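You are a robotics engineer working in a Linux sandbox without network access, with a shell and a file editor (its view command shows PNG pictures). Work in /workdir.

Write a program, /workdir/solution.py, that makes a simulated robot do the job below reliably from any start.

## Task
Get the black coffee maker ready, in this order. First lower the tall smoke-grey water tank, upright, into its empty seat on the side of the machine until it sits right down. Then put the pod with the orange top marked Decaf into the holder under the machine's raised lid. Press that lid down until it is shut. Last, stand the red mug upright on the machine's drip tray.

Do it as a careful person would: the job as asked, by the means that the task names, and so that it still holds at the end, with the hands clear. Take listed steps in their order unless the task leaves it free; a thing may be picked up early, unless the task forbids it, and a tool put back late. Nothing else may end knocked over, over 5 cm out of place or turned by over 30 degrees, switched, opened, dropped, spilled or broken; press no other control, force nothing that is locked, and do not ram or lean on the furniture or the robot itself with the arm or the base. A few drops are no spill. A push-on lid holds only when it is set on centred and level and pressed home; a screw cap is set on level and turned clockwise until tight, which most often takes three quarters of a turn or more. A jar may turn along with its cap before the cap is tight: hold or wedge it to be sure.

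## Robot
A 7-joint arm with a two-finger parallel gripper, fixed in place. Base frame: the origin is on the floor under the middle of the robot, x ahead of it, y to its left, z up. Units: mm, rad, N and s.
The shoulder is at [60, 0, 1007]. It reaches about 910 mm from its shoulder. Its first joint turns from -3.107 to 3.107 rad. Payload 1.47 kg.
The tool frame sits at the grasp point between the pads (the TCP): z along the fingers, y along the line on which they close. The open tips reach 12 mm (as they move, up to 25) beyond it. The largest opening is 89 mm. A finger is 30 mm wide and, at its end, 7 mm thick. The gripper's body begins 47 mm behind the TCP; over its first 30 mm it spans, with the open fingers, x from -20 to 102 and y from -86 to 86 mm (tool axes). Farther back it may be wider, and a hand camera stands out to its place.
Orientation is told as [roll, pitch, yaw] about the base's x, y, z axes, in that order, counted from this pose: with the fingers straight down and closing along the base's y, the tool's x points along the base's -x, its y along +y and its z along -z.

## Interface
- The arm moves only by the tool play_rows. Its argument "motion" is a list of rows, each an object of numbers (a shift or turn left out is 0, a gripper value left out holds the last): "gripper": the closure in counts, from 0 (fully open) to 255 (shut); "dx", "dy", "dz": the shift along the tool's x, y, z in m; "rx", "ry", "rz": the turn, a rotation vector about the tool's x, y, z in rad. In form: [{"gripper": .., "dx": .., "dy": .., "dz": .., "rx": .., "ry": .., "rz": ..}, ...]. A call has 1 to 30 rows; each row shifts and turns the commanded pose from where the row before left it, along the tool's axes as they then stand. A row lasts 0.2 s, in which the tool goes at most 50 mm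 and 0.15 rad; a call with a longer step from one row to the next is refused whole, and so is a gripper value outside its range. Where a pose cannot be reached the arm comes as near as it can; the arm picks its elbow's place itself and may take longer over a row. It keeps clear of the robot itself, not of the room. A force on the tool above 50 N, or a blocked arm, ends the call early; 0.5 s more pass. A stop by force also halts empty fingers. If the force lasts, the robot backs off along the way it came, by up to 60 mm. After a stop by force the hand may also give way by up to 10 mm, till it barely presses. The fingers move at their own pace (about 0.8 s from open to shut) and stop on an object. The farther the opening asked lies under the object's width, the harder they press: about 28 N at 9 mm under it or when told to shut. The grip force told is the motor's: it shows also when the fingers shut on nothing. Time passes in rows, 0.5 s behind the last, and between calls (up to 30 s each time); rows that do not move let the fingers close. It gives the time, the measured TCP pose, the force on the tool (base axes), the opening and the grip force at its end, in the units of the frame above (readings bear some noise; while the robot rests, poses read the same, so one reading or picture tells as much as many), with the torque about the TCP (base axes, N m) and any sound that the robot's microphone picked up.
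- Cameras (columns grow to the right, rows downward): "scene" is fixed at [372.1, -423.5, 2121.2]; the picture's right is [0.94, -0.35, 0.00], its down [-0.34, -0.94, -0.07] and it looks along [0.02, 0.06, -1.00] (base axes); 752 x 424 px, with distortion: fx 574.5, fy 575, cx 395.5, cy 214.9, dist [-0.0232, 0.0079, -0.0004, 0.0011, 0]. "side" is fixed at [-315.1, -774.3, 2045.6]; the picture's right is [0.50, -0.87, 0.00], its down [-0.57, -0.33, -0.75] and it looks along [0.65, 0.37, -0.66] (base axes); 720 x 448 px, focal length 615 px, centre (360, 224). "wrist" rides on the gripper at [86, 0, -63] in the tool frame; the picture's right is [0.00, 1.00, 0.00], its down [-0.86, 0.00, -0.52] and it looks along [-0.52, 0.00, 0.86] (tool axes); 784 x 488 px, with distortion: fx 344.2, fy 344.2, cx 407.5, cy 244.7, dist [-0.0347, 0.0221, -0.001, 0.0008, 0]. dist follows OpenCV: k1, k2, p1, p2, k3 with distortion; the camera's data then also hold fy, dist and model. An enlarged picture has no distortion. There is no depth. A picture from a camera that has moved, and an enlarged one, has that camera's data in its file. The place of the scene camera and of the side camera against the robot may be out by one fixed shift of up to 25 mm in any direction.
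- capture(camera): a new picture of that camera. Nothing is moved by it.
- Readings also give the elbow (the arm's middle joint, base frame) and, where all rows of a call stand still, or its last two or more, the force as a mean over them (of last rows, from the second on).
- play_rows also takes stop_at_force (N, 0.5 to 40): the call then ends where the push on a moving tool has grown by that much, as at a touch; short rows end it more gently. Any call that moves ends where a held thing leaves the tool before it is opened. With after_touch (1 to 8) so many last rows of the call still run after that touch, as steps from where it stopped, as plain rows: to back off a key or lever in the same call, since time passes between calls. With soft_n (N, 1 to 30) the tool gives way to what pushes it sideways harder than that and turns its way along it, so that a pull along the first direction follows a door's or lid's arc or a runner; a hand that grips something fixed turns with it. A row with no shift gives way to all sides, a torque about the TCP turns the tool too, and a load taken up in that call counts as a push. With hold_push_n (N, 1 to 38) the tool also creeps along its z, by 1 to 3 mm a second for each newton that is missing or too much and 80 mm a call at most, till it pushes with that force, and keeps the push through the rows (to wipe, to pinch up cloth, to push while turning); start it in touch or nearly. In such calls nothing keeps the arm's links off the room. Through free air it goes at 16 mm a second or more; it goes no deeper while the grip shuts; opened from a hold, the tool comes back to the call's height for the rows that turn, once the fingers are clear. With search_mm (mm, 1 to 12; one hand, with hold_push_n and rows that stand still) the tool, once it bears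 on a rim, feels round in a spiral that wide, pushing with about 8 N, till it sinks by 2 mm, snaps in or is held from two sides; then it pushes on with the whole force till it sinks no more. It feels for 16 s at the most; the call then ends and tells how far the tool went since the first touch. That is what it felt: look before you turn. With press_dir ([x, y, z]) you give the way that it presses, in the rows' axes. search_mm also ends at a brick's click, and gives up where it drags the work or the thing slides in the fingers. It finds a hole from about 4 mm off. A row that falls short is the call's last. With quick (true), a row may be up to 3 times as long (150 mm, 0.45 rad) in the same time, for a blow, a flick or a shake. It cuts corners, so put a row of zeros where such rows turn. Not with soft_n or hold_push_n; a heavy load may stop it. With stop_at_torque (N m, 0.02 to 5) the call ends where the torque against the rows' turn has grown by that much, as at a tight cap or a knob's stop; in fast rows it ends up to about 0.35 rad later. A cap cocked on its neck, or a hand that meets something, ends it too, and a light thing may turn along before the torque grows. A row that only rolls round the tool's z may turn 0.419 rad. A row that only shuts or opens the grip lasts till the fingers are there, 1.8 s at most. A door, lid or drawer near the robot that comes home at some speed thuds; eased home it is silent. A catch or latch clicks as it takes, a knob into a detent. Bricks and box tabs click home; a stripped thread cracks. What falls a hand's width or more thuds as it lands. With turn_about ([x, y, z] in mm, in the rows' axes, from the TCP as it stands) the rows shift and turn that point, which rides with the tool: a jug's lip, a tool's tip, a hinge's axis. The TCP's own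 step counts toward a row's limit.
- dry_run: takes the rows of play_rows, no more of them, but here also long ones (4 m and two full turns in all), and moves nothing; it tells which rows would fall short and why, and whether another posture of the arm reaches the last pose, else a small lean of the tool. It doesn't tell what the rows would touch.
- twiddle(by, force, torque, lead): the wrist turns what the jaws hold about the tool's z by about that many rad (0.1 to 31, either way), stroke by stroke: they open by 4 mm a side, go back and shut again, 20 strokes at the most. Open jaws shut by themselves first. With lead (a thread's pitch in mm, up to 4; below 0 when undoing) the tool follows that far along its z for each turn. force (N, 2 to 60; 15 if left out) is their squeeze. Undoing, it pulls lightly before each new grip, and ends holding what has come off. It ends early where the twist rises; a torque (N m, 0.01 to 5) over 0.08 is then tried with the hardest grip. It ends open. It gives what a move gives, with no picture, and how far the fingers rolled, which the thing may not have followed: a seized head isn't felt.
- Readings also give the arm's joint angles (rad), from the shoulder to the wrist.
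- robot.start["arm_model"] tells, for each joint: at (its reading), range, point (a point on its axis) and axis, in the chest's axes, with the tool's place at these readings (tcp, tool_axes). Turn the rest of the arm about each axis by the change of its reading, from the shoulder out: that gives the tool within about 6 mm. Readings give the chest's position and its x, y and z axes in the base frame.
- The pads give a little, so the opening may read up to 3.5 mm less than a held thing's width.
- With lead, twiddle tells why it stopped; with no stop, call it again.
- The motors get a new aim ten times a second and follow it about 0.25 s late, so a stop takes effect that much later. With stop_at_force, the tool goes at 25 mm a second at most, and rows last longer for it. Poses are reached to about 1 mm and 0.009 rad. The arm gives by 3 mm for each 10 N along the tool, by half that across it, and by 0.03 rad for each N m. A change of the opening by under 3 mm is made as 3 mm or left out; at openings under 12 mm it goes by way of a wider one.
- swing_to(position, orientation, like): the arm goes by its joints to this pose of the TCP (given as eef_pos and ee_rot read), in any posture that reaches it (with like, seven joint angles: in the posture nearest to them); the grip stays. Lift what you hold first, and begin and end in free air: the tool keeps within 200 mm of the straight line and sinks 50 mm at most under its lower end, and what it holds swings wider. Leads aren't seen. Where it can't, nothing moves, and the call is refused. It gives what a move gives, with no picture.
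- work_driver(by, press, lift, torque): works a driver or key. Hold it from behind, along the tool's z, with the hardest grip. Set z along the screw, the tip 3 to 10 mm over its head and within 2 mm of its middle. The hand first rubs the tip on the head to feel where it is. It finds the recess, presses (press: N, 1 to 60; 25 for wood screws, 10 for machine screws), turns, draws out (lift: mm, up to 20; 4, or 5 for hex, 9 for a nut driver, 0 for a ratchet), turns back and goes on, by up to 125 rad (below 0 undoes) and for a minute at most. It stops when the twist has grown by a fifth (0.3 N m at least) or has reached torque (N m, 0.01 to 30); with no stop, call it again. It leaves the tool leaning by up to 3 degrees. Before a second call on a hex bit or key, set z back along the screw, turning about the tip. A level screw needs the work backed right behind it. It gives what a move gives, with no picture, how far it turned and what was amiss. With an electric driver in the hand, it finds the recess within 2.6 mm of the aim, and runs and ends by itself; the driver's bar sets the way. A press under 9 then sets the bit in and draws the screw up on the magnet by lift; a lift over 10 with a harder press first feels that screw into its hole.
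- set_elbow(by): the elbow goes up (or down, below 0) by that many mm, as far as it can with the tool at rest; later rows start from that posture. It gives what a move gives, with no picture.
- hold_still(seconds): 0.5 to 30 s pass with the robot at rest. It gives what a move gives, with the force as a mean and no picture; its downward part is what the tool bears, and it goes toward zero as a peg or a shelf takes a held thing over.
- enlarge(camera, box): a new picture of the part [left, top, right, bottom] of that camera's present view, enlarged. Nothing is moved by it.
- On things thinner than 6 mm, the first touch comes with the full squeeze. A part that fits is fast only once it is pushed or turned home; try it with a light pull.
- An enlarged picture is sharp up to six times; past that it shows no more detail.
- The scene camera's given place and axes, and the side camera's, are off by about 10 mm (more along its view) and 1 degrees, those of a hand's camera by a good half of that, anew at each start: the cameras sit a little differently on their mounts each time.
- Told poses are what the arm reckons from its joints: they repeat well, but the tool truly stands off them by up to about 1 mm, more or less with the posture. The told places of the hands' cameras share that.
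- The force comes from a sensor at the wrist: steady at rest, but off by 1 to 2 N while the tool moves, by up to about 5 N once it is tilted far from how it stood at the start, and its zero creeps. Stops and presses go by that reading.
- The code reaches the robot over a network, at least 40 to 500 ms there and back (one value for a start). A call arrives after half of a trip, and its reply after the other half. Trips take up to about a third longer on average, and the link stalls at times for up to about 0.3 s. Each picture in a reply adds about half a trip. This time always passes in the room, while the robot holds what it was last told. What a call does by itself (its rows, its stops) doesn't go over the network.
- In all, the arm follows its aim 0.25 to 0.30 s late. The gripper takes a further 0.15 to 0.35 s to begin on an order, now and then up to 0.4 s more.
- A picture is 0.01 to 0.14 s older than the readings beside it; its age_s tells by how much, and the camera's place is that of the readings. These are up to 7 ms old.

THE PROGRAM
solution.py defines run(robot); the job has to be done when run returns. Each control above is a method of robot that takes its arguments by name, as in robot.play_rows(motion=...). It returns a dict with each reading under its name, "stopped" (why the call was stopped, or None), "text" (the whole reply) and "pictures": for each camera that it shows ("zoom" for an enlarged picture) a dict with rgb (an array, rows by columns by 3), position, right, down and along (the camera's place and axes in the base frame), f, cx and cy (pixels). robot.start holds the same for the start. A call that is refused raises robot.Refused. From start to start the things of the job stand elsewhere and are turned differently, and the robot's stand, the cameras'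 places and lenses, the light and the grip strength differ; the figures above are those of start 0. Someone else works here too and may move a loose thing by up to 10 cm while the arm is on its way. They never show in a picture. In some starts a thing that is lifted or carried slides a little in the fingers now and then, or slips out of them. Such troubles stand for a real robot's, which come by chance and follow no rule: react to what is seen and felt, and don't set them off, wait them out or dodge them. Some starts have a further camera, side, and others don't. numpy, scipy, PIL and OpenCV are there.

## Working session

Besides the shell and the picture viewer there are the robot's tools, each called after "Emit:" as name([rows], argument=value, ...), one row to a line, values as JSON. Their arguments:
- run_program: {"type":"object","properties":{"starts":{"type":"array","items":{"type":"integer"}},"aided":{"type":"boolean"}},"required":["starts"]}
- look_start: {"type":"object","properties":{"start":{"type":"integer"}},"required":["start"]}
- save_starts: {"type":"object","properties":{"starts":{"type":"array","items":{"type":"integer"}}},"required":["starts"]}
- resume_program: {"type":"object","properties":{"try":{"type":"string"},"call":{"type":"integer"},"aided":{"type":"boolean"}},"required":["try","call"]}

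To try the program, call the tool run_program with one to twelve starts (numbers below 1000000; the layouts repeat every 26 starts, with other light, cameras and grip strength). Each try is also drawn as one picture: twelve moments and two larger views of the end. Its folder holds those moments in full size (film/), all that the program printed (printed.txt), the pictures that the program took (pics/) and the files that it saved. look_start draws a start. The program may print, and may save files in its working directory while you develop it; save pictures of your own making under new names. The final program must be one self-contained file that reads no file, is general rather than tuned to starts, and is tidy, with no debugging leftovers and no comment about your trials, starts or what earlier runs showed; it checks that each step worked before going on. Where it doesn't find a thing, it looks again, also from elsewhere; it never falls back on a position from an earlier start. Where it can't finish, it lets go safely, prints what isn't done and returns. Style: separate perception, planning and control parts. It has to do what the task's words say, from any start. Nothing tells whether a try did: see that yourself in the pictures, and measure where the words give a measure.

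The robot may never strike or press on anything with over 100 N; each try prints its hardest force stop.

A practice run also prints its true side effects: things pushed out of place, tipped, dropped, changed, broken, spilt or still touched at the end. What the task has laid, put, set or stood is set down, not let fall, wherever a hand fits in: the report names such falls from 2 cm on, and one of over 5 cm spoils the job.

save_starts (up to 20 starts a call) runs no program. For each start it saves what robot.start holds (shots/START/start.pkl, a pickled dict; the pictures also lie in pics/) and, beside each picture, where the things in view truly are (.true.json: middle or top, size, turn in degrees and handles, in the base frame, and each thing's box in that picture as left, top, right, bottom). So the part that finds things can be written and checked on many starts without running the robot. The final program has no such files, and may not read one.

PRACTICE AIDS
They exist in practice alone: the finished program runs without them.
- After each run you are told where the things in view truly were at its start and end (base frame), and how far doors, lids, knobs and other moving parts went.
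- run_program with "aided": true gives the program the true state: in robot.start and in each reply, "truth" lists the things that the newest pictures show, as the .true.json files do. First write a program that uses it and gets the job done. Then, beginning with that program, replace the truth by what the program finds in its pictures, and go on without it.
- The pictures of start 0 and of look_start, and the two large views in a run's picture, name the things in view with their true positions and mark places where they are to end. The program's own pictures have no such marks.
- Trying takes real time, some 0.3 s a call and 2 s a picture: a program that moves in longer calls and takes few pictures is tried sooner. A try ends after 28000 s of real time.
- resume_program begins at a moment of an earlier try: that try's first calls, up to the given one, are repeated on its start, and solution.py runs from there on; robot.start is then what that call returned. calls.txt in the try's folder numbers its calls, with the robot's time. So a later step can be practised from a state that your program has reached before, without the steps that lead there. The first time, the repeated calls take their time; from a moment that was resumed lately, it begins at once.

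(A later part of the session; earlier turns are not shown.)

```bash
cd /workdir && cat src/c_percept.py
```

```text
# ======================================================================================================
# Perception
# ======================================================================================================

COUNTER_COLOUR = np.float32([200, 182, 145])


def ramp(values, zero, one):
    return np.clip((values - zero) / (one - zero), 0, 1)


def hue_saturation_value(rgb):
    hue, saturation, value = cv2.split(cv2.cvtColor(rgb, cv2.COLOR_RGB2HSV))
    return wrap(hue), saturation, value


def balanced(rgb):
    """The picture with the colour cast and brightness taken out that show on the counter."""
    hue, saturation, value = hue_saturation_value(cv2.blur(rgb, (5, 5)))
    beige = (hue > 28) & (hue < 75) & (saturation > 0.12) & (saturation < 0.42) & (value > 110) & (value < 245)
    if beige.mean() < 0.03:
        return rgb
    lit = beige & (value > np.median(value[beige]))
    return rgb * np.clip(COUNTER_COLOUR / np.median(rgb[lit], axis=0), 0.8, 1.3)


def shades(rgb):
    """For each pixel, how much it looks like each kind of surface, from 0 to 1."""
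    rgb = cv2.GaussianBlur(rgb, (0, 0), 0.7)
    (red, green, blue), (hue, saturation, value) = cv2.split(rgb), hue_saturation_value(rgb)
    chroma = saturation * value
    grey = ramp(value, 28, 45) * ramp(value, 165, 135) * ramp(chroma, 48, 28)
    orange = ramp(np.abs(hue - 19), 10, 6) * ramp(saturation, 0.5, 0.7) * ramp(value, 60, 90)
    white = ramp(saturation, 0.22, 0.15) * ramp(value, 95, 125)
    redder_than_counter = ramp(np.abs(hue - 22), 14, 10) * ramp(value, 70, 100)
    contrast = cv2.morphologyEx(rgb, cv2.MORPH_GRADIENT, np.ones((5, 5))).max(2)
    return {
        "black": ramp(value, 95, 60) * ramp(chroma, 45, 28),
        "beige": ramp(value, 80, 120) * ramp(saturation, 0.5, 0.4) * ramp(saturation, 0.1, 0.18),
        "grey": grey,
        "grey edge": ramp(contrast, 10, 35) * cv2.dilate(grey, np.ones((5, 5))),
        "orange": orange,
        "white": white,
        "white or orange": np.maximum(white, redder_than_counter),
        "red": ramp(red - green - 1.7 * np.abs(green - blue), 0, 35),
    }


class Camera:
    """What is known of a camera: the robot's base as it sees it, and how it sits against its told place
    (a small turn in rad and a shift, in its own axes), which may be off by about the spread."""

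    def __init__(self, degrees, across, along):
        self.base = np.eye(4)
        self.error = np.zeros(6)
        self.spread = np.r_[np.radians([degrees] * 3), across, across, along]


class View:
    """A picture without distortion. For the hand's camera, the tool's pose in the robot's frame goes with it."""

    def __init__(self, picture, camera, tool=None, opening=None):
        self.matrix = np.array([[picture["f"], 0, picture["cx"] - 0.5],
                                [0, picture.get("fy", picture["f"]), picture["cy"] - 0.5], [0, 0, 1]])
        lens = np.array(picture.get("dist", np.zeros(5)), float)
        self.rgb = balanced(cv2.undistort(np.float32(picture["rgb"]), self.matrix, lens))
        self.shades = shades(self.rgb)
        self.told = shift(*picture["position"])
        axes = np.transpose([picture["right"], picture["down"], picture["along"]])
        self.told[:3, :3] = Rotation.from_matrix(axes).as_matrix()
        self.camera, self.tool, self.opening = camera, tool, opening

    @property
    def pose(self):
        return self.camera.base @ self.told @ twist(self.camera.error)

    @property
    def eye(self):
        return self.pose[:3, 3]

    @property
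    def fingers(self):
        if self.tool is None:
            return []
        return [part.grown(1).moved(self.camera.base @ self.tool) for part in finger_solids(self.opening)]

    def project(self, points):
        """The pixels for points in the camera's frame; those behind it land outside the picture."""
        pixels = points @ self.matrix.T
        return np.where(pixels[..., 2:] > 30, pixels[..., :2] / np.maximum(pixels[..., 2:], 30), -1e4)

    def shows(self, pixels, border=4):
        return ((pixels > border) & (pixels < np.subtract(self.rgb.shape[1::-1], border + 1))).all(-1)

    def evidence(self, shade, points):
        """From 1 where points of the machine's frame show this shade to -1 where they don't; 0 out of view."""
        pixels = self.project(apply(inverse(self.pose), points))
        return (2 * sampled(self.shades[shade], pixels) - 1) * self.shows(pixels)


def sampled(image, pixels):
    return cv2.remap(image, np.float32(pixels), None, cv2.INTER_LINEAR, borderMode=cv2.BORDER_REPLICATE)


@dataclass
class Edges:
    """Points on a shape's outline, with the direction along the outline and the one out of the shape."""
    points: np.ndarray
    along: np.ndarray
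    outward: np.ndarray

    def __getitem__(self, chosen):
        return Edges(self.points[chosen], self.along[chosen], self.outward[chosen])

    def moved(self, pose):
        return Edges(apply(pose, self.points), self.along @ pose[:3, :3].T, self.outward @ pose[:3, :3].T)


def joined(parts):
    return Edges(*(np.concatenate([np.empty((0, 3))] + [getattr(part, name) for part in parts])
                   for name in ("points", "along", "outward")))


def flanks(half, radius, eye):
    """Where lines from an eye in the plane graze a rectangle with rounded corners, and the normals there."""
    corners = grid((1, -1), (1, -1)) * np.subtract(half, radius)
    if np.hypot(*np.maximum(np.abs(eye) - corners[0], 0)) < radius + 1:
        return
    ways = (corners - eye) @ (1, 1j)
    for side in (1, -1):
        grazing = ways * np.exp(side * 1j * np.arcsin(radius / np.abs(ways)))
        best = np.argmax(side * np.angle(grazing / -(eye @ (1, 1j))))
        normal = side * 1j * grazing[best] / abs(grazing[best])
        yield corners[best] + radius * np.array([normal.real, normal.imag]), (normal.real, normal.imag)


def straight_edges(solid, eye, axis, trim, step):
    """The parts of a rounded box's outline that run along one of its axes."""
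    across = [(axis + 1) % 3, (axis + 2) % 3]
    length = solid.half[axis] - trim
    spots = np.linspace(-length, length, int(2 * length / step) + 1) if length > step / 2 else np.zeros(1)
    parts = []
    for point, normal in flanks(solid.half[across], solid.radius, apply(inverse(solid.pose), eye)[across]):
        part = Edges(*np.zeros((3, len(spots), 3)))
        part.points[:, axis], part.points[:, across] = spots, point
        part.along[:, axis], part.outward[:, across] = 1, normal
        parts.append(part)
    return joined(parts).moved(solid.pose)


def hidden(solids, eye, points, beyond=1.0):
    """Tells for each point whether a solid covers it or, looking that many times as far, lies behind it."""
    points = eye + (points - eye) * beyond
    return np.any([np.zeros(points.shape[:-1], bool)] + [solid.hides(eye, points) for solid in solids], axis=0)


def silhouette(solids, others, eye, step):
    """The part of their outline that rounded boxes show against anything but each other and the others."""
    parts = []
    for solid in solids:
        edges = joined([straight_edges(solid, eye, axis, solid.radius + 1.5, step) for axis in range(3)])
        rest = [other for other in solids + others if other is not solid]
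        parts.append(edges[~hidden(rest, eye, edges.points + 0.4 * step * edges.outward, beyond=3)])
    return joined(parts)


@dataclass
class Outline:
    """Edges that a view should show, with this shade on their inner side. For any values of the unknowns,
    frame gives the pose of the edges' frame in the camera's."""
    view: View
    edges: Edges
    shade: str
    frame: callable

    def pixels(self, values, aside=0.0):
        return self.view.project(apply(self.frame(values), self.edges.points + aside))

    def probe(self, values, spread, offsets):
        """For each point in the picture: the strength of an edge at each offset (pixels) across the outline,
        and how far the point goes that way for each unknown's spread."""
        pixels = self.pixels(values)
        along = unit(self.pixels(values, self.edges.along) - pixels)
        across = along[:, ::-1] * (1, -1)
        across *= np.sign(((self.pixels(values, self.edges.outward) - pixels) * across).sum(1, keepdims=True))
        slopes = np.transpose([((self.pixels(values + 0.01 * step) - pixels) * across).sum(1) / 0.01
                               for step in np.diag(spread)])
        seen = self.view.shows(pixels)
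        if not seen.any():
            return np.empty((0, len(offsets))), slopes[seen]
        spots = (pixels[:, None] + offsets[:, None] * across[:, None])[seen]

        def strip(image, out):
            return np.mean([sampled(image, spots + (out * across + side * along)[seen, None]) for side in (-1, 1)], 0)

        step = np.linalg.norm(strip(self.view.rgb, 1) - strip(self.view.rgb, -1), axis=2)
        peak = (step >= np.roll(step, 1, 1)) & (step > np.roll(step, -1, 1)) & self.view.shows(spots)
        shade = self.view.shades[self.shade]
        contrast = ramp(step / (30 + strip(self.view.rgb, 0).mean(2)), 0.04, 0.2)
        return peak * contrast * strip(shade, -2) * (1 - 0.7 * strip(shade, 2.5)), slopes[seen]


def probed(outlines, values, spread, reach):
    """Offsets up to the reach (pixels), and what Outline.probe gives for all the outlines together."""
    offsets = span(-reach, reach, 0.5)
    probes = [part.probe(values, spread, offsets) for part in outlines(values) if len(part.edges.points)]
    return offsets, *map(np.concatenate, zip((np.empty((0, len(offsets))), np.empty((0, len(values)))), *probes))


def seek(outlines, values, spread, reach):
    """Tries many values of the unknowns, scattered by about the spread, for those at which the most of the
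    outlines lies on edges. outlines(values) gives the outlines."""
    offsets, strengths, slopes = probed(outlines, values, spread, reach)
    if not len(slopes):
        return values
    rng, moves = np.random.default_rng(0), np.zeros((1, len(values)))
    for scale in (1, 0.3, 0.1):
        blur = max(scale * reach / 14, 0.8)
        table = np.minimum(strengths @ np.exp(-0.5 * ((offsets - offsets[:, None]) / blur) ** 2), 1)
        table[:, [0, -1]] = 0
        moves = np.r_[moves, moves[rng.integers(len(moves), size=2500)] + rng.normal(0, scale, (2500, len(values)))]
        columns = np.clip(2 * (moves @ slopes.T + reach) + 0.5, 0, len(offsets) - 1).astype(int)
        scores = table[np.arange(len(table)), columns].mean(1) - 0.004 * (moves ** 2).sum(1)
        moves = moves[np.argsort(-scores)[:12]]
    return values + moves[0] * spread


def fit(outlines, values, likely, spread, reaches):
    """The nearby values of the unknowns at which the outlines lie best on edges, the share of their points that
    then do, and the number of these. The unknowns are off the likely values by about the spread. Edges are
    sought in rounds, each with its reach (pixels)."""
    for reach in reaches:
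        offsets, strengths, slopes = probed(outlines, values, spread, reach)
        move, drift = np.zeros(len(values)), (values - likely) / spread.clip(1e-6)
        for blur in np.geomspace(reach / 2, 0.8, 10):
            pulls = strengths * np.exp(-0.5 * ((offsets - (slopes @ move)[:, None]) / blur) ** 2)
            found = pulls.sum(1)
            weights = found / (found + 0.2) / (1 + blur) ** 2
            targets = pulls @ offsets / np.maximum(found, 1e-9)
            weighted = slopes.T * weights
            move = np.linalg.solve(weighted @ slopes + np.eye(len(move)), weighted @ targets - drift)
        values = values + move * spread
    count = int((found > 0.15).sum())
    return values, count / max(len(found), 1), count


def scan(evidence, probes, xs, ys, yaws):
    """Upright poses on a grid, those first at which the probes agree best with a picture, and how well (at most 1).
    A probe is (shade, weight, points on one level); evidence(shade, points) tells what the picture shows."""
    step = xs[1] - xs[0]
    pad = int(max(np.hypot(*points[:, :2].T).max() for _, _, points in probes) / step) + 2
    x, y = np.meshgrid(*(axis[0] + step * np.arange(-pad, len(axis) + pad) for axis in (xs, ys)), indexing="ij")
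    scores = np.zeros((len(yaws), len(xs), len(ys)), np.float32)
    for shade, weight, points in probes:
        layer = np.float32(evidence(shade, np.dstack([x, y, np.full(x.shape, points[0, 2])])) * weight / len(points))
        for score, yaw in zip(scores, yaws):
            for i, j in np.round(apply(turn("z", yaw), points)[:, :2] / step).astype(int) + pad:
                score += layer[i:i + len(xs), j:j + len(ys)]
    while True:
        k, i, j = np.unravel_index(scores.argmax(), scores.shape)
        yield stand(xs[i], ys[j], 0, yaws[k]), scores.max() / sum(abs(weight) for _, weight, _ in probes)
        scores[:, np.hypot(xs[:, None] - xs[i], ys - ys[j]) < 25] = -np.inf


def span(low, high, step):
    return np.arange(low, high + step / 2, step, dtype=float)


MACHINE_PROBES = [
    ("black", 1.0, grid(span(-66, 66, 33), span(-56, 56, 28), (925,))),
    ("black", 0.5, grid(span(-150, 60, 42), span(75, 235, 40), (925,))),
    ("black", 1.0, grid(span(-66, 66, 33), span(-48, 48, 32), (1145,))),
    ("black", 1.0, grid(span(-66, 66, 33), span(80, 230, 30), (1195,))),
    ("beige", 1.0, np.r_[grid((90, 115), span(-100, 50, 25), (COUNTER_Z,)),
                         grid(span(-60, 60, 20), (-80, -105), (COUNTER_Z,))]),
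    ("beige", 1.0, grid(span(-50, 450, 50), (-180, -140), (COUNTER_Z,))),
    ("beige", -1.0, np.r_[grid(span(-150, 450, 50), (-225,), (COUNTER_Z,)),
                          grid((-180,), span(-180, 180, 40), (COUNTER_Z,))]),
]


def machine_outlines(view, others, values):
    """The outlines of the machine and of its lid. The unknowns are the camera's error, a shift and turn of
    the robot's base, and the lid's angle."""
    def frame(values):
        return inverse(stand(values[6], values[7], 0, values[8]) @ view.camera.base @ view.told @ twist(values[:6]))

    eye, lid = inverse(frame(values))[:3, 3], lid_solids(values[9])
    step = np.linalg.norm(eye - LID_HINGE[:3, 3]) / 80
    body, cover = (edges[~hidden(others + view.fingers, eye, edges.points)]
                   for edges in (silhouette(MACHINE, lid, eye, step), silhouette(lid, MACHINE, eye, step)))
    return [Outline(view, body, "black", frame),
            Outline(view, cover.moved(inverse(lid_pose(values[9]))), "black",
                    lambda values: frame(values) @ lid_pose(values[9]))]


def finger_outlines(view, values):
    """The outline of the fingertips. The first six unknowns are the camera's error."""
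    def frame(values):
        return inverse(view.told @ twist(values[:6])) @ view.tool

    parts = finger_solids(view.opening)
    edges = silhouette(without(parts, "root"), [], inverse(frame(values))[:3, 3], 1.0)
    x, _, z = edges.points.T
    return [Outline(view, edges[z > np.where(x > 0, -3, -20)], "black", frame)]
< truncated lines 306-319 >
...ed.moved(shift(z=z)) for z in np.arange(10, height - 10, 2 * step)])
    return rim[~near], rim[near], foot[near], sides


def tank_edges(eye, step):
    far, near, foot, sides = vessel_edges(TANK_HALF, TANK_POWER, TANK_HEIGHT, eye, step)
    return joined([far, near[::2], foot[::2], sides, level_edges(TANK_INSIDE, TANK_POWER, TANK_HEIGHT, 2 * step, True)])


def pod_edges(eye, step):
    return level_edges((POD_TOP, POD_TOP), 2, POD_HEIGHT, step)


def cup_edges(eye, step):
    """The outline of the pod's whole tapering cup."""
    foot, top = (level_edges((radius, radius), 2, z, step) for radius, z in ((POD_FOOT, 0), (POD_TOP, POD_HEIGHT)))
    facing = ((eye - top.points) * (top.outward - (0, 0, np.tan(np.radians(POD_TAPER))))).sum(1) > 0
    near = ((eye - foot.points) * (foot.outward - (0, 0, np.tan(np.radians(POD_TAPER))))).sum(1) > 0
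    grazed = foot[near != np.roll(near, 1)]
    grazed.along = unit(grazed.outward * (POD_TOP - POD_RIM - POD_FOOT) + (0, 0, POD_HEIGHT))
    sides = [replace(grazed, points=grazed.points + up * grazed.along) for up in np.arange(1, POD_HEIGHT - 4, step)]
    edges = joined([top[facing != (eye[2] > POD_HEIGHT)], foot[near != (eye[2] < 0)], *sides])
    return replace(edges, outward=unit(edges.points - (0, 0, POD_HEIGHT / 2)))


def mug_edges(eye, step):
    """The red body's outline, and where its rim meets the white inside."""
    far, _, _, sides = vessel_edges((MUG_RADIUS, MUG_RADIUS), 2, MUG_HEIGHT, eye, step)
    return joined([far, sides, level_edges((MUG_INSIDE, MUG_INSIDE), 2, MUG_HEIGHT, step, True)])


@dataclass(frozen=True)
class Looks:
    """How a thing shows in pictures: its shade, probes and yaws to scan for it with, its edges as seen from
    an eye, the shares of these that have to show where it is expected and elsewhere, and the play that it
    has in the fingers (turns and shifts)."""
    shade: str
    probes: list
    yaws: np.ndarray
    least_score: float
    edges: callable
    shares: tuple
    play: tuple


LOOKS = {
    "tank": Looks("grey", [("grey", 0.4, grid((-25, 0, 25), span(-68, 68, 34), (z,))) for z in (15, 90, 165)]
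                  + [("grey edge", weight, oval(TANK_HALF + out, TANK_POWER, TANK_HEIGHT, 36)[0])
                     for weight, out in ((3.0, -2), (-1.0, 12))],
                  span(-90, 85, 5), 0.2, tank_edges, (0.35, 0.55), ((3, 1, 1), (1, 5, 5))),
    "pod": Looks("orange", [("orange", 1.0, np.r_[ring(9, POD_HEIGHT, 8), ring(16, POD_HEIGHT, 14)]),
                            ("orange", -1.0, ring(29, POD_HEIGHT, 20))],
                 np.zeros(1), 0.3, pod_edges, (0.4, 0.6), ((5, 5, 0), (3, 3, 4))),
    "lying pod": Looks("white or orange", [("white or orange", 1.0, np.r_[ring(6, 20, 6), ring(14, 20, 12)]),
                                           ("white", -1.0, ring(42, 20, 24))],
                       np.zeros(1), 0.45, cup_edges, (0.35, 0.6), None),
    "mug": Looks("red", [("red", 1.0, ring(MUG_RADIUS - 1.5, MUG_HEIGHT, 40)), ("red", -1.0, ring(29, MUG_HEIGHT, 20))],
                 np.zeros(1), 0.2, mug_edges, (0.3, 0.36), ((3, 3, 0), (3, 3, 4))),
}


def looks_of(thing, pose):
    return LOOKS["lying pod" if is_lying(thing, pose) else thing.name]


def thing_outlines(thing, pose, views, others, values):
    """A thing's outlines in these views. The unknowns are its turn and shift off a pose, about its top."""
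    looks, outlines = looks_of(thing, pose), []
    for view in views:
        def frame(values, camera=inverse(view.pose)):
            return camera @ nudged(thing, pose, values)

        eye = inverse(frame(values))[:3, 3]
        edges = looks.edges(eye, 4 * np.linalg.norm(eye - (0, 0, thing.height)) / view.matrix[0, 0])
        covered = hidden(others + view.fingers, view.eye, apply(nudged(thing, pose, values), edges.points))
        outlines.append(Outline(view, edges[~covered], looks.shade, frame))
    return outlines


def nudged(thing, pose, values):
    return pose @ shift(z=thing.height) @ twist(values) @ shift(z=-thing.height)


def fit_thing(thing, guess, views, others, degrees, mm):
    """A thing's pose, off the guess by about these turns and shifts in its own axes; the share of its outline
    that is then seen, and the number of points on that."""
    def outlines(values):
        return thing_outlines(thing, guess, views, others, values)

    spread = np.r_[np.radians(degrees), mm]
    top = apply(guess, (0, 0, thing.height))
    reach = np.ceil(2.5 * max(mm) * max(view.matrix[0, 0] / np.linalg.norm(view.eye - top) for view in views))
    values = seek(outlines, np.zeros(6), spread, np.clip(reach, 8, 60))
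    values = seek(outlines, values, spread / 4, np.clip(reach // 4, 4, 15))
    values, share, count = fit(outlines, values, 0, spread, (4, 3))
    return nudged(thing, guess, values), share, count


def handle_yaw(pose, views, others, before):
    """The yaw at which a mug's handle shows red beside its body or else may be hidden, and whether that is sure:
    because it shows, or because it is hidden where it was before."""
    yaws = span(-180, 178, 2)
    bend = np.radians(span(15, 165, 7.5))
    handle = np.c_[MUG_RADIUS + 30 * np.sin(bend), 0 * bend, np.mean(HANDLE_Z) + 27 * np.cos(bend)]
    points = np.array([apply(stand(*pose[:3, 3], yaw), handle) for yaw in yaws])
    evidence = np.hstack([view.evidence("red", points) * ~hidden(others + view.fingers, view.eye, points)
                          * (line_gaps(view.eye, points, pose, MUG_HEIGHT) > MUG_RADIUS + 3) for view in views])
    blurs = [np.exp(-0.5 * (wrap(yaws - yaws[:, None]) / width) ** 2) for width in (3, 20)]
    sharp, wide = (evidence.sum(1) / (np.abs(evidence).sum(1) + 5) @ blur / blur.sum(0) for blur in blurs)
    if sharp.max() > 0.15:
        return yaws[sharp.argmax()], True
    if before is not None and sharp[np.abs(wrap(yaws - yaw_of(before))).argmin()] > -0.2:
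        return yaw_of(before), True
    return yaws[wide.argmax()], False


def line_gaps(eye, points, pose, height):
    """How near lines from an eye through points come to the upright axis of a pose, between its foot and a height."""
    eye, points = apply(inverse(pose), eye), apply(inverse(pose), points)
    ways = points - eye
    nearest = -(ways[..., :2] @ eye[:2]) / (ways[..., :2] ** 2).sum(-1)
    levels = np.sort([(z - eye[2]) / ways[..., 2] for z in (0, height)], axis=0)
    return np.linalg.norm(eye[:2] + ways[..., :2] * np.clip(nearest, *levels)[..., None], axis=-1)


class Sight:
    """Takes the pictures, and keeps what they show of the machine and the things in the world."""

    def __init__(self, robot, hand, world):
        self.robot, self.hand, self.world = robot, hand, world
        self.cameras = {"wrist": Camera(0.4, 3, 8), "scene": Camera(1, 15, 25), "side": Camera(1, 15, 25)}
        self.newest, self.brightest = None, 0

    def picture(self, camera):
        return self.robot.capture(camera=camera)["pictures"][camera]

    def above(self):
        return View(self.picture("scene"), self.cameras["scene"])

    def wrist(self):
        self.newest = self.picture("wrist")
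        return self.hand_view(self.newest)

    def hand_view(self, picture):
        return View(picture, self.cameras["wrist"], inverse(self.hand.base) @ self.hand.tool, self.hand.width)

    # The machine

    def machine_roughly(self):
        """The robot's base in the machine's frame, as a fixed camera sees it."""
        for name in ("scene", "side", "scene"):
            if name not in self.robot.start["pictures"]:
                continue
            view = View(self.picture(name), self.cameras[name])
            room = span(-900, 900, 10)
            pose, score = next(scan(view.evidence, MACHINE_PROBES, room, room, span(0, 355, 5)))
            if score > 0.5:
                view.camera.base = inverse(pose)
                self.register([view], (12, 12, 3, 0), 20)
                for camera in self.cameras.values():
                    camera.base = view.camera.base
                return view.camera.base
        raise Failed("the coffee maker is nowhere to be seen")

    def machine_closely(self, views):
        """The robot's base as these pictures from the hand show it, or None. The open fingers, which stay dark in
        all of them, tell how the camera sits."""
        camera = self.cameras["wrist"]
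        self.brightest = np.maximum(self.brightest, self.newest["rgb"])
        fingers = self.hand_view(dict(self.newest, rgb=self.brightest))
        camera.error = np.zeros(6)
        for spread, reach in [(camera.spread * (0, 0, 0, 1.3, 1.3, 1.3), 45), (camera.spread / 3, 12)]:
            camera.error = seek(lambda values: finger_outlines(fingers, values), camera.error, spread, reach)
        share = self.register(views, (25, 25, 2.5, 5), 60, fingers)
        if share > 0.42:
            return camera.base
        camera.base = self.hand.base
        return None

    def register(self, views, doubt, reach, fingers=None):
        """Fits a camera's place and the lid's angle to the machine's outline, and gives the share of it that is seen.
        The doubt is that of the base's shift and turn and of the lid."""
        camera, things = views[0].camera, self.world.things()

        def outlines(values):
            return [part for view in views for part in machine_outlines(view, things, values)]

        values = likely = np.r_[camera.error, 0, 0, 0, self.world.lid]
        values = seek(outlines, values, np.r_[np.zeros(6), doubt], reach)
        values = seek(outlines, values, np.r_[np.zeros(6), doubt] / 4, reach / 4)
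        values, share, _ = fit(lambda values: outlines(values) + (finger_outlines(fingers, values) if fingers else []),
                               values, np.r_[np.zeros(9), likely[9]], np.r_[camera.spread, 30, 30, 3, doubt[3]], (6, 3))
        camera.error, self.world.lid = values[:6], values[9]
        camera.base = stand(values[6], values[7], 0, values[8]) @ camera.base
        return share

    def lid_angle(self, view):
        """The angle at which the lid's outline shows best."""
        def seen(angle):
            outline = machine_outlines(view, self.world.things(), np.r_[view.camera.error, 0, 0, 0, angle])[1:]
            _, strengths, _ = probed(lambda _: outline, np.r_[view.camera.error, 0, 0, 0, angle], np.ones(10), 2.5)
            return (strengths.max(1) - 0.25).sum()

        return max(span(0, LID_WIDEST, 1.25), key=seen)

    # The loose things

    def blinds(self, thing):
        """All that may hide a thing."""
        return MACHINE + lid_solids(self.world.lid) + self.world.things(but=thing)

    def fitted(self, thing, guess, views, expected):
        """The pose near a guess at which a thing fits the views best, and how well; None if too little of it shows."""
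        yaw = 4 * (thing is TANK)
        degrees, mm = (1.5, 1.5, yaw), (4, 4, 3)
        if rests_away_from_home(thing, guess):
            guess = resting(thing, guess)
            degrees, mm = ((0, 9, 0), (6, 0, 5)) if is_lying(thing, guess) else ((0, 0, yaw), (7, 7, 0))
        pose, share, count = fit_thing(thing, guess, views, self.blinds(thing), degrees, mm)
        enough = share >= looks_of(thing, guess).shares[0 if expected else 1] and count >= 10
        return (pose, share * count) if enough else (None, 0)

    def measure(self, thing, guess, views):
        return self.fitted(thing, guess, views, True)[0]

    def spots(self, thing, looks, view, most):
        """The likeliest upright poses on each surface at which a view shows something like this and there is room."""
        blinds, fixed = self.blinds(thing) + view.fingers, without(MACHINE + KITCHEN, "counter")
        for xs, ys, z in SURFACES:
            def evidence(shade, points):
                points = points + (0, 0, z)
                return view.evidence(shade, points) * ~hidden(blinds, view.eye, points)

            places = itertools.islice(scan(evidence, looks.probes, span(*xs, 4), span(*ys, 4), looks.yaws), 12)
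            yield from [raised(pose, z) for pose, score in places if score > looks.least_score and
                        room_round(placed(raised(pose, z + 10)[None], balls(thing.skin, 0)), fixed)[0] > -8][:most]

    def find(self, thing, views):
        """Seeks a thing at its home, on the counter and on the tray; the pod, if it stands nowhere, on its side too."""
        fits = [self.fitted(thing, guess, [view], False)
                for view in views for guess in [*self.spots(thing, LOOKS[thing.name], view, 12), thing.home]]
        if thing is POD and all(pose is None for pose, _ in fits):
            fits += [self.fitted(POD, lying(*spot[:3, 3], heading), [view], False) for view in views
                     for spot in self.spots(POD, LOOKS["lying pod"], view, 2) for heading in range(0, 360, 20)]
        return max(fits, key=lambda entry: entry[1])[0]

    def keep(self, thing, pose, views):
        """Puts a pose into the world. False if the views leave it open where the mug's handle is."""
        sure = True
        if thing is MUG:
            yaw, sure = handle_yaw(pose, views, self.blinds(MUG), self.world.poses.get(MUG.name))
            pose = pose @ turn("z", yaw - yaw_of(pose))
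        self.world.poses[thing.name] = pose
        return sure

    def update_from_above(self, things):
        """Takes from the ceiling camera the poses of those things that were unknown or have been moved."""
        view = self.above()
        for thing in things:
            pose, known = self.find(thing, [view]), self.world.poses.get(thing.name)
            if pose is not None and rests_away_from_home(thing, pose) and (known is None or gap(known, pose)[0] > 25):
                self.keep(thing, pose, [view])

    def update(self, thing, views):
        """Measures a thing in pictures from the hand's camera, or seeks it there. False if they don't show it."""
        known = self.world.poses.get(thing.name)
        pose = None if known is None else self.fitted(thing, known, views, False)[0]
        if pose is None:
            pose = self.find(thing, views)
        return pose is not None and self.keep(thing, pose, views)

    def in_hand(self, thing, guess):
        """The pose of a held thing, or None if it isn't seen. It is taken to have slid, or to lean too, only where
        that fits the picture clearly better."""
        view, blinds = self.wrist(), self.blinds(thing)
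        top = thing.skin[thing.skin[:, 2] == thing.height]
        if hidden(blinds, view.eye, apply(guess, top)).mean() > 0.2:
            return None
        degrees, mm = np.array(LOOKS[thing.name].play)
        fits = [(fit_thing(thing, guess, [view], blinds, degrees * lean, mm * slide), favour)
                for lean, slide, favour in [(0.1, 0.2, 1.1), (0.1, 1, 1.06), (1, 1, 1)]]
        (pose, share, count), _ = max(fits, key=lambda entry: entry[0][2] * entry[1])
        return pose if share >= LOOKS[thing.name].shares[0] and count >= 40 else None
```

```bash
cd /workdir && cat src/d_plan.py | head -360
```

```text
# ======================================================================================================
# Planning
# ======================================================================================================

class Arm:
    """The arm's kinematics in the machine's frame. All methods take many postures at once."""

    LIMIT_MARGIN = 0.12
    STRAIGHTEST_ELBOW = 0.55

    def __init__(self, start, base):
        model = start["arm_model"]
        chest = shift(*start["chest position"])
        chest[:3, :3] = np.transpose(start["chest axes"])
        chest = base @ chest
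        self.zero = np.array(model["at"])
        self.limits = np.array(model["range"]) + (self.LIMIT_MARGIN, -self.LIMIT_MARGIN)
        self.limits[3, 0] = self.STRAIGHTEST_ELBOW
        self.points = apply(chest, model["point"])
        self.axes = unit(np.array(model["axis"]) @ chest[:3, :3].T)
        tool = shift(*model["tcp"])
        tool[:3, :3] = Rotation.from_matrix(np.transpose(model["tool_axes"])).as_matrix()
        self.tool_at_zero = chest @ tool
        self.shoulder = self.points[0]
        self.facing = yaw_of(base)
        self.stand = [part.moved(base) for part in ROBOT_STAND]
        self.missed = []
        self.crosses = np.array([np.cross(np.eye(3), axis) for axis in self.axes])

    def chain(self, joints):
        """The tool's pose, and a point on each joint's axis with that axis."""
        count = len(joints)
        change = (joints - self.zero)[:, :, None, None]
        turns = np.eye(3) + np.sin(change) * self.crosses + (1 - np.cos(change)) * (self.crosses @ self.crosses)
        rotation, offset = np.tile(np.eye(3), (count, 1, 1)), np.zeros((count, 3))
        points, axes = np.empty((count, 7, 3)), np.empty((count, 7, 3))
        for i in range(7):
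            points[:, i], axes[:, i] = rotation @ self.points[i] + offset, rotation @ self.axes[i]
            rotation = rotation @ turns[:, i]
            offset = points[:, i] - rotation @ self.points[i]
        tool = np.tile(np.eye(4), (count, 1, 1))
        tool[:, :3, :3], tool[:, :3, 3] = rotation, offset
        return tool @ self.tool_at_zero, points, axes

    def tool(self, joints):
        return self.chain(np.atleast_2d(joints))[0]

    def step(self, joints, goals):
        """The least change of the joints that heads for the goals, and how far off these are (mm)."""
        tool, points, axes = self.chain(joints)
        lever = 300.0
        error = np.c_[(goals[:, :3, 3] - tool[:, :3, 3]) / lever,
                      Rotation.from_matrix(goals[:, :3, :3] @ tool[:, :3, :3].transpose(0, 2, 1)).as_rotvec()]
        columns = np.concatenate([np.cross(axes, tool[:, None, :3, 3] - points) / lever, axes], 2)
        normal = columns.transpose(0, 2, 1) @ columns + 3e-4 * np.eye(6)
        change = (columns @ np.linalg.solve(normal, error[:, :, None]))[:, :, 0]
        change /= np.maximum(1, np.abs(change).max(1, keepdims=True) / 0.4)
        return change, np.linalg.norm(error, axis=1) * lever

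    def solve(self, seeds, goals, rounds=40):
        """Postures for the goals, grown from the seeds, and whether each reaches its goal."""
        joints = np.array(seeds, float)
        for _ in range(rounds):
            change, error = self.step(joints, goals)
            joints = np.clip(joints + change, *self.limits.T)
        return joints, error < 1.0

    def follow(self, joints, paths):
        """The postures that the arm passes when it is led along paths, and whether it keeps to each."""
        postures, kept = [], np.ones(len(joints), bool)
        for goals in paths.transpose(1, 0, 2, 3):
            before = joints
            for _ in range(3):
                change, error = self.step(joints, goals)
                joints = joints + change
            kept &= (error < 1.5) & (np.abs(joints - before).max(1) < 0.4)
            postures.append(joints)
        postures = np.stack(postures, 1)
        return postures, kept & (self.slack(postures).min(1) > -0.03)

    def slack(self, joints):
        return np.minimum(joints - self.limits[:, 0], self.limits[:, 1] - joints).min(-1)

    def sure(self, joints):
        """Tells for each posture whether a swing can be trusted to end in it: elbow high, wrist bent,
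        and unlike those that swings have missed."""
        points = self.chain(joints)[1] - self.shoulder
        elbow, wrist = points[:, 3], points[:, 5]
        upright = np.abs(unit(np.cross(wrist, elbow))[:, 2]) < 0.5
        high = (elbow[:, 2] > 185) | upright & (elbow[:, 2] > wrist[:, 2]) & (np.hypot(*wrist[:, :2].T) > 400)
        fresh = np.all([np.abs(joints - missed).max(1) > 0.3 for missed in self.missed], axis=0)
        return high & fresh & (np.abs(joints[:, 5]) > 0.45) & (self.slack(joints) > 0.05)

    def reaches(self, tool):
        """A quick test that rules out poses whose wrist would be too far from the shoulder."""
        x, y, z = apply(inverse(tool), self.shoulder)
        return np.hypot(np.hypot(x, y) - 76, z + 247) < 642

    def seeds(self, goal, count, rng):
        """Postures with a raised elbow to begin the search from."""
        bearing = np.radians(wrap(heading_of(apply(goal, (0, 0, -250)) - self.shoulder) - self.facing))
        seeds = rng.normal((0, 0.2, 0, 1.6, 0, 0.8, 0), (0, 0.5, 0.7, 0.3, 1.5, 0.5, 1.3), (count, 7))
        seeds[:, 0] = bearing - 0.8 * seeds[:, 2]
        return np.clip(seeds, *self.limits.T)

    def balls(self, joints):
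        """The tool's pose, and the arm as balls: upper arm, elbow and forearm, wrist."""
        tool, points, axes = self.chain(joints)
        shoulder, elbow, wrist = points[:, 0], points[:, 3], points[:, 5]
        tip, along = tool[:, :3, 3], tool[:, :3, 2]
        upper = [(shoulder + (elbow - shoulder) * share, 68) for share in (0.45, 0.75)]
        fore = [(elbow + axes[:, 3] * side, 60) for side in (-45, 45)]
        fore += [(wrist - axes[:, 4] * back, radius) for back, radius in [(270, 58), (210, 52), (155, 50)]]
        fore += [(wrist - axes[:, 4] * back + axes[:, 5] * side, 38) for back in (100, 50, 0) for side in (-28, 28)]
        flange = [((wrist + tip - along * 247) / 2, 42)]
        flange += [(tip - along * back, radius) for back, radius in [(170, 41), (200, 42), (230, 42), (257, 48)]]
        return tool, [np.stack([np.c_[at, np.full(len(at), radius)] for at, radius in part], 1)
                      for part in (upper, fore, flange)]

    def clearance(self, joints, solids):
        """The room between the arm, without its hand, and the solids or the robot itself."""
        tool, (upper, fore, flange) = self.balls(joints)
        outer = np.concatenate([fore, flange], 1)
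        hand = placed(tool, np.array([(0, 0, -5, 45), (0, 45, -70, 42), (0, -45, -70, 42), (0, 0, -115, 58),
                                      (94, 0, -84, 24)], float))
        room = np.minimum(room_round(outer, solids + self.stand), room_round(upper, solids + self.stand[1:]))
        room = np.minimum(room, room_round(hand, self.stand))
        for a, b in [(hand, np.concatenate([upper, fore[:, :9]], 1)), (flange, upper)]:
            a, b = a[:, :, None], b[:, None]
            between = np.linalg.norm(a[..., :3] - b[..., :3], axis=3) - a[..., 3] - b[..., 3]
            room = np.minimum(room, between.min((1, 2)))
        return room


def placed(poses, local):
    """Balls given in a moving frame, at each of its poses."""
    centres = local[:, :3] @ poses[:, :3, :3].transpose(0, 2, 1) + poses[:, None, :3, 3]
    return np.concatenate([centres, np.broadcast_to(local[:, 3:], centres.shape[:2] + (1,))], 2)


def room_round(clouds, solids, most=80.0):
    """For each cloud of balls, the least distance to any of the solids."""
    room = np.full(len(clouds), most)
    middles = clouds[:, :, :3].mean(1)
    sizes = (np.linalg.norm(clouds[:, :, :3] - middles[:, None], axis=2) + clouds[:, :, 3]).max(1)
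    for solid in solids:
        near = solid.distance(middles) - sizes < room
        if near.any():
            room[near] = np.minimum(room[near], (solid.distance(clouds[near, :, :3]) - clouds[near, :, 3]).min(1))
    return room


def without(solids, *names):
    return [solid for solid in solids if solid.name not in names]


@dataclass
class World:
    """What is known of the workplace: the loose things' poses and the lid's angle. All may be off by the
    doubt, and anywhere on the counter there may be something not yet seen, up to that height. Failures are the
    tool's poses for grips that came to nothing."""
    poses: dict = field(default_factory=dict)
    lid: float = LID_RAISED
    doubt: float = 0.0
    unseen: float = 0.0
    loose: list = field(default_factory=lambda: list(THINGS))
    failures: list = field(default_factory=list)

    def things(self, but=None):
        return [part for thing in THINGS if thing is not but and thing.name in self.poses
                for part in thing.at(self.poses[thing.name])]

    def solids(self, but=None):
        loose = self.things(but)
        if self.unseen:
            loose.append(box("unseen", COUNTER_X, (COUNTER_Y[0], 60), (COUNTER_Z, COUNTER_Z + self.unseen)))
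        solids = KITCHEN + MACHINE + lid_solids(self.lid) + loose
        return [solid.grown(self.doubt) for solid in solids] if self.doubt else solids


@dataclass(frozen=True)
class Grasp:
    """A way to take a thing: the tool's pose and its way out in the thing's frame, and the openings."""
    kind: str
    tool: np.ndarray
    way_out: list
    opening: float
    width: float
    cost: float = 0.0

    def fits(self, width):
        """Tells whether the fingers, shut this far, hold what they should."""
        return max(self.width - 6, 1.2) < width < self.width + 5

    def approach(self, pose):
        """Waypoints from free air to the grip, for the thing at this pose."""
        return [pose @ shift(*offset) @ self.tool for offset in self.way_out[::-1]] + [pose @ self.tool]


@dataclass
class Transfer:
    """A thing is taken, led through the poses of a route and let go at the last one. Where the fingers don't fit
    in, it has the last short way still to sink."""
    thing: Thing
    grasp: Grasp
    route: list
    cost: float = 0.0
    final: bool = True
    sink: float = 0.0
    joints: np.ndarray = None

    def path(self):
        return np.concatenate([interpolate(self.grasp.approach(self.route[0])),
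                               interpolate(self.route) @ self.grasp.tool,
                               interpolate(self.grasp.approach(self.route[-1])[::-1])])


def shortfall(room, wanted):
    """The cost of having less room than wanted."""
    return np.maximum(0, 1 - room / wanted) ** 2 * 10


def backwards(heading, *steps):
    """Offsets against a heading, each given as how far back and how far up."""
    return [apply(turn("z", heading), (-back, 0, up)) for back, up in steps]


def raised(pose, z):
    return shift(z=z - pose[2, 3]) @ pose


def gripping(point, heading, dip, width, overlap, roll=0.0):
    """The tool's pose with the shut fingertips reaching past a point by the overlap."""
    return shift(*point) @ aim(heading, dip, roll) @ shift(z=overlap - tip_reach(width))


def finger_drop(dip, overlap):
    """How far the lowest corner of such fingers lies under that point."""
    return overlap * np.sin(np.radians(dip)) + PAD_HALF_WIDTH * np.cos(np.radians(dip))


def tank_grasps(final):
    """Pinches of a long wall over the tank's middle. In the seat only the outer wall has room for a finger."""
    point = (-TANK_HALF[0] + TANK_WALL / 2, 0, TANK_HEIGHT - 12)
    for heading, dip in [(90, 40)] if final else itertools.product((90, -90), (40, 55, 70, 85)):
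        yield Grasp("wall", gripping(point, heading, dip, TANK_WALL, 12),
                    backwards(heading, (0, 40), (30, 75), (90, 100)), 22, TANK_WALL, abs(dip - 55) / 30)


POD_SINK = 7.0


def pod_grasps(final):
    """Grips across the pod's top, for the holder with flat fingers that stay above it. A pod that lies on its side
    is taken by its sides to stand it up, or by its ends to shift it."""
    def tool(heading, dip, overlap, roll=0):
        over_holder = HOLDER_TOP_Z - HOLDER_FLOOR_Z + 3 - POD_SINK + finger_drop(dip, overlap)
        return gripping((0, 0, over_holder if final else POD_HEIGHT - 5), heading, dip, POD_GRIP, overlap, roll)

    for heading, dip in itertools.product(range(0, 360, 15), (15, 18, 21) if final else (9, 22, 30, 45, 65, 85)):
        way_out = ([(10, 3), (70, 12), (130, 40)] if dip < 10 else [(10, 12), (70, 45), (130, 65)] if dip < 40
                   else [(5, 30), (25, 75), (50, 130)])
        yield Grasp("top", tool(heading, dip, 15), backwards(heading, *way_out), 68, POD_GRIP,
                    abs(dip - (15 if final else 45)) / 20)
    upright, rolled = ((12, 18), ()) if final else ((-71, -64, -48, -28, -8, 20, 45, 65), (-8, 15, 40, 62, 77, 88))
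    for dip, roll in [(dip, 0) for dip in upright] + [(dip, 180) for dip in rolled]:
        grip = tool(-90, dip, 10, roll)
        yield Grasp("side", grip, [-back * grip[:3, 2] for back in (35, 60)], 68, POD_GRIP, 3 + abs(dip + 8) / 60)
    for side, dip in () if final else itertools.product((90, -90), (10, 17, 25, 45, 65, 85, 105)):
        grip = shift(z=POD_HEIGHT / 2) @ turn("x", -90) @ gripping((0, 0, finger_drop(dip, 8) - 8), side - 90, dip,
                                                                   POD_HEIGHT, 8)
        yield Grasp("ends", grip, [-back * grip[:3, 2] for back in (35, 60)], 62, POD_HEIGHT,
                    4 + abs(dip - 55) / 60)


def mug_grasps(final):
    """Grips round the body or of the handle; askew on its bar, or round the brim, only to shift the mug."""
    width = 2 * MUG_RADIUS
    for heading, dip, height in itertools.product(range(-60, 61, 15), (8, 14), (55, 68)):
        yield Grasp("body", gripping((0, 0, height), heading, dip, width, 9),
                    backwards(heading, (58, 8), (95, 25), (140, 55)), FULL_OPENING, width, (heading / 60) ** 2)
    for dip in (10, 20, 30):
        yield Grasp("handle", gripping((HANDLE_REACH - 12, 0, 62), 180, dip, 2 * HANDLE_RADIUS, 12),
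                    backwards(180, (35, 10), (75, 35), (120, 60)), 50, 2 * HANDLE_RADIUS, 0.5)
    if final:
        return
    for heading, dip in itertools.product((140, 150, 165, 195, 210, 220), (14, 25)):
        yield Grasp("bar", gripping((HANDLE_REACH - HANDLE_RADIUS, 0, 47), heading, dip, 2 * HANDLE_RADIUS, 10),
                    backwards(heading, (30, 10), (60, 45), (80, 80)), 40, 2 * HANDLE_RADIUS,
                    5 + abs(heading - 180) / 15)
    for heading, dip in itertools.product(range(0, 360, 15), (12, 25, 45, 65)):
        over_handle = dip < 40 or abs(wrap(heading - 90, 180)) < 40
        height = (HANDLE_Z[1] + 3 if over_handle else 68) + finger_drop(dip, 12)
        way_out = [(25, 25), (70, 50), (130, 70)] if dip < 40 else [(10, 40), (40, 70), (80, 110)]
        yield Grasp("brim", gripping((0, 0, height), heading, dip, width, 12), backwards(heading, *way_out),
                    FULL_OPENING, width, 1 + 1.5 * over_handle + abs(dip - 45) / 30)


def lid_push(angle, heading, dip, reach):
    """The tool's pose with shut fingers on the lid, their lower edge this far out from the hinge."""
    tip = tip_reach(0)
    heights = np.arange(0, 70, 0.5)
    poses = np.tile(aim(heading, dip) @ shift(PAD_HALF_WIDTH, 0, -tip), (len(heights), 1, 1))
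    poses[:, :3, 3] += apply(lid_pose(angle), grid((-10,), (-reach,), heights))
    fingers = grid((-PAD_HALF_WIDTH, -8, 0, PAD_HALF_WIDTH), (-7, 0, 7), np.linspace(tip - 45, tip, 16))
    first_clear = np.argmax(room_round(placed(poses, balls(fingers, 0)), lid_solids(angle)) > 0)
    return poses[first_clear]


class Planner:
    """Chooses grasps, routes and postures that keep the hand, its load and the arm clear."""

    LEAST_ROOM = 3.0
    SEEDS = 14

    def __init__(self, arm, world):
        self.arm, self.world = arm, world
        self.rng = np.random.default_rng(0)

    # Postures

    def postures_for(self, paths, solids, now):
        """For each path the cost of following it and the best posture to begin it in, or None."""
        longest = max(len(path) for path in paths)
        padded = np.array([np.r_[path, np.repeat(path[-1:], longest - len(path), 0)] for path in paths])
        owner = np.repeat(np.arange(len(paths)), self.SEEDS)
        seeds = np.concatenate([np.r_[[now], self.arm.seeds(path[0], self.SEEDS - 1, self.rng)] for path in paths])
        begin, reached = self.arm.solve(seeds, padded[owner, 0])
        reached[reached] = self.arm.clearance(begin[reached], solids) > 8
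        best = [(np.inf, None)] * len(paths)
        if reached.any():
            owner = owner[reached]
            postures, kept = self.arm.follow(begin[reached], padded[owner])
            for index, joints in zip(owner[kept], postures[kept]):
                cost = self.strain(joints[:len(paths[index])], solids) + 0.3 * np.linalg.norm(joints[0] - now)
                cost += 1.5 * (not self.arm.sure(joints[:1])[0])
                if cost < best[index][0]:
                    best[index] = (cost, joints[0])
        return best

    def strain(self, postures, solids):
        """The cost of passing through these postures: for want of room, near joint limits, for fast joints."""
        room = self.arm.clearance(postures, solids).min()
        if room < 8:
            return np.inf
        steps = np.abs(np.diff(postures, axis=0, prepend=postures[:1]))
        return (shortfall(room, 45) + 0.3 * shortfall(self.arm.slack(postures).min(), 0.35)
                + 6 * steps.max() + 0.1 * steps.sum())

    def strain_along(self, joints, path):
        postures, kept = self.arm.follow(joints[None], path[None])
        return self.strain(postures[0], self.world.solids()) if kept[0] else np.inf

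    def glide(self, now, tools, opening):
        """The posture in which the arm ends when its empty hand is led through poses, or None if that isn't clear."""
        postures, kept = self.arm.follow(now[None], interpolate([self.arm.tool(now)[0], *tools])[None])
        rooms = self.room(postures[0], opening)
        wanted = min(25, rooms[0] - 5, max(rooms[-1] - 5, self.LEAST_ROOM))
        return postures[0, -1] if kept[0] and rooms.min() > wanted else None
```

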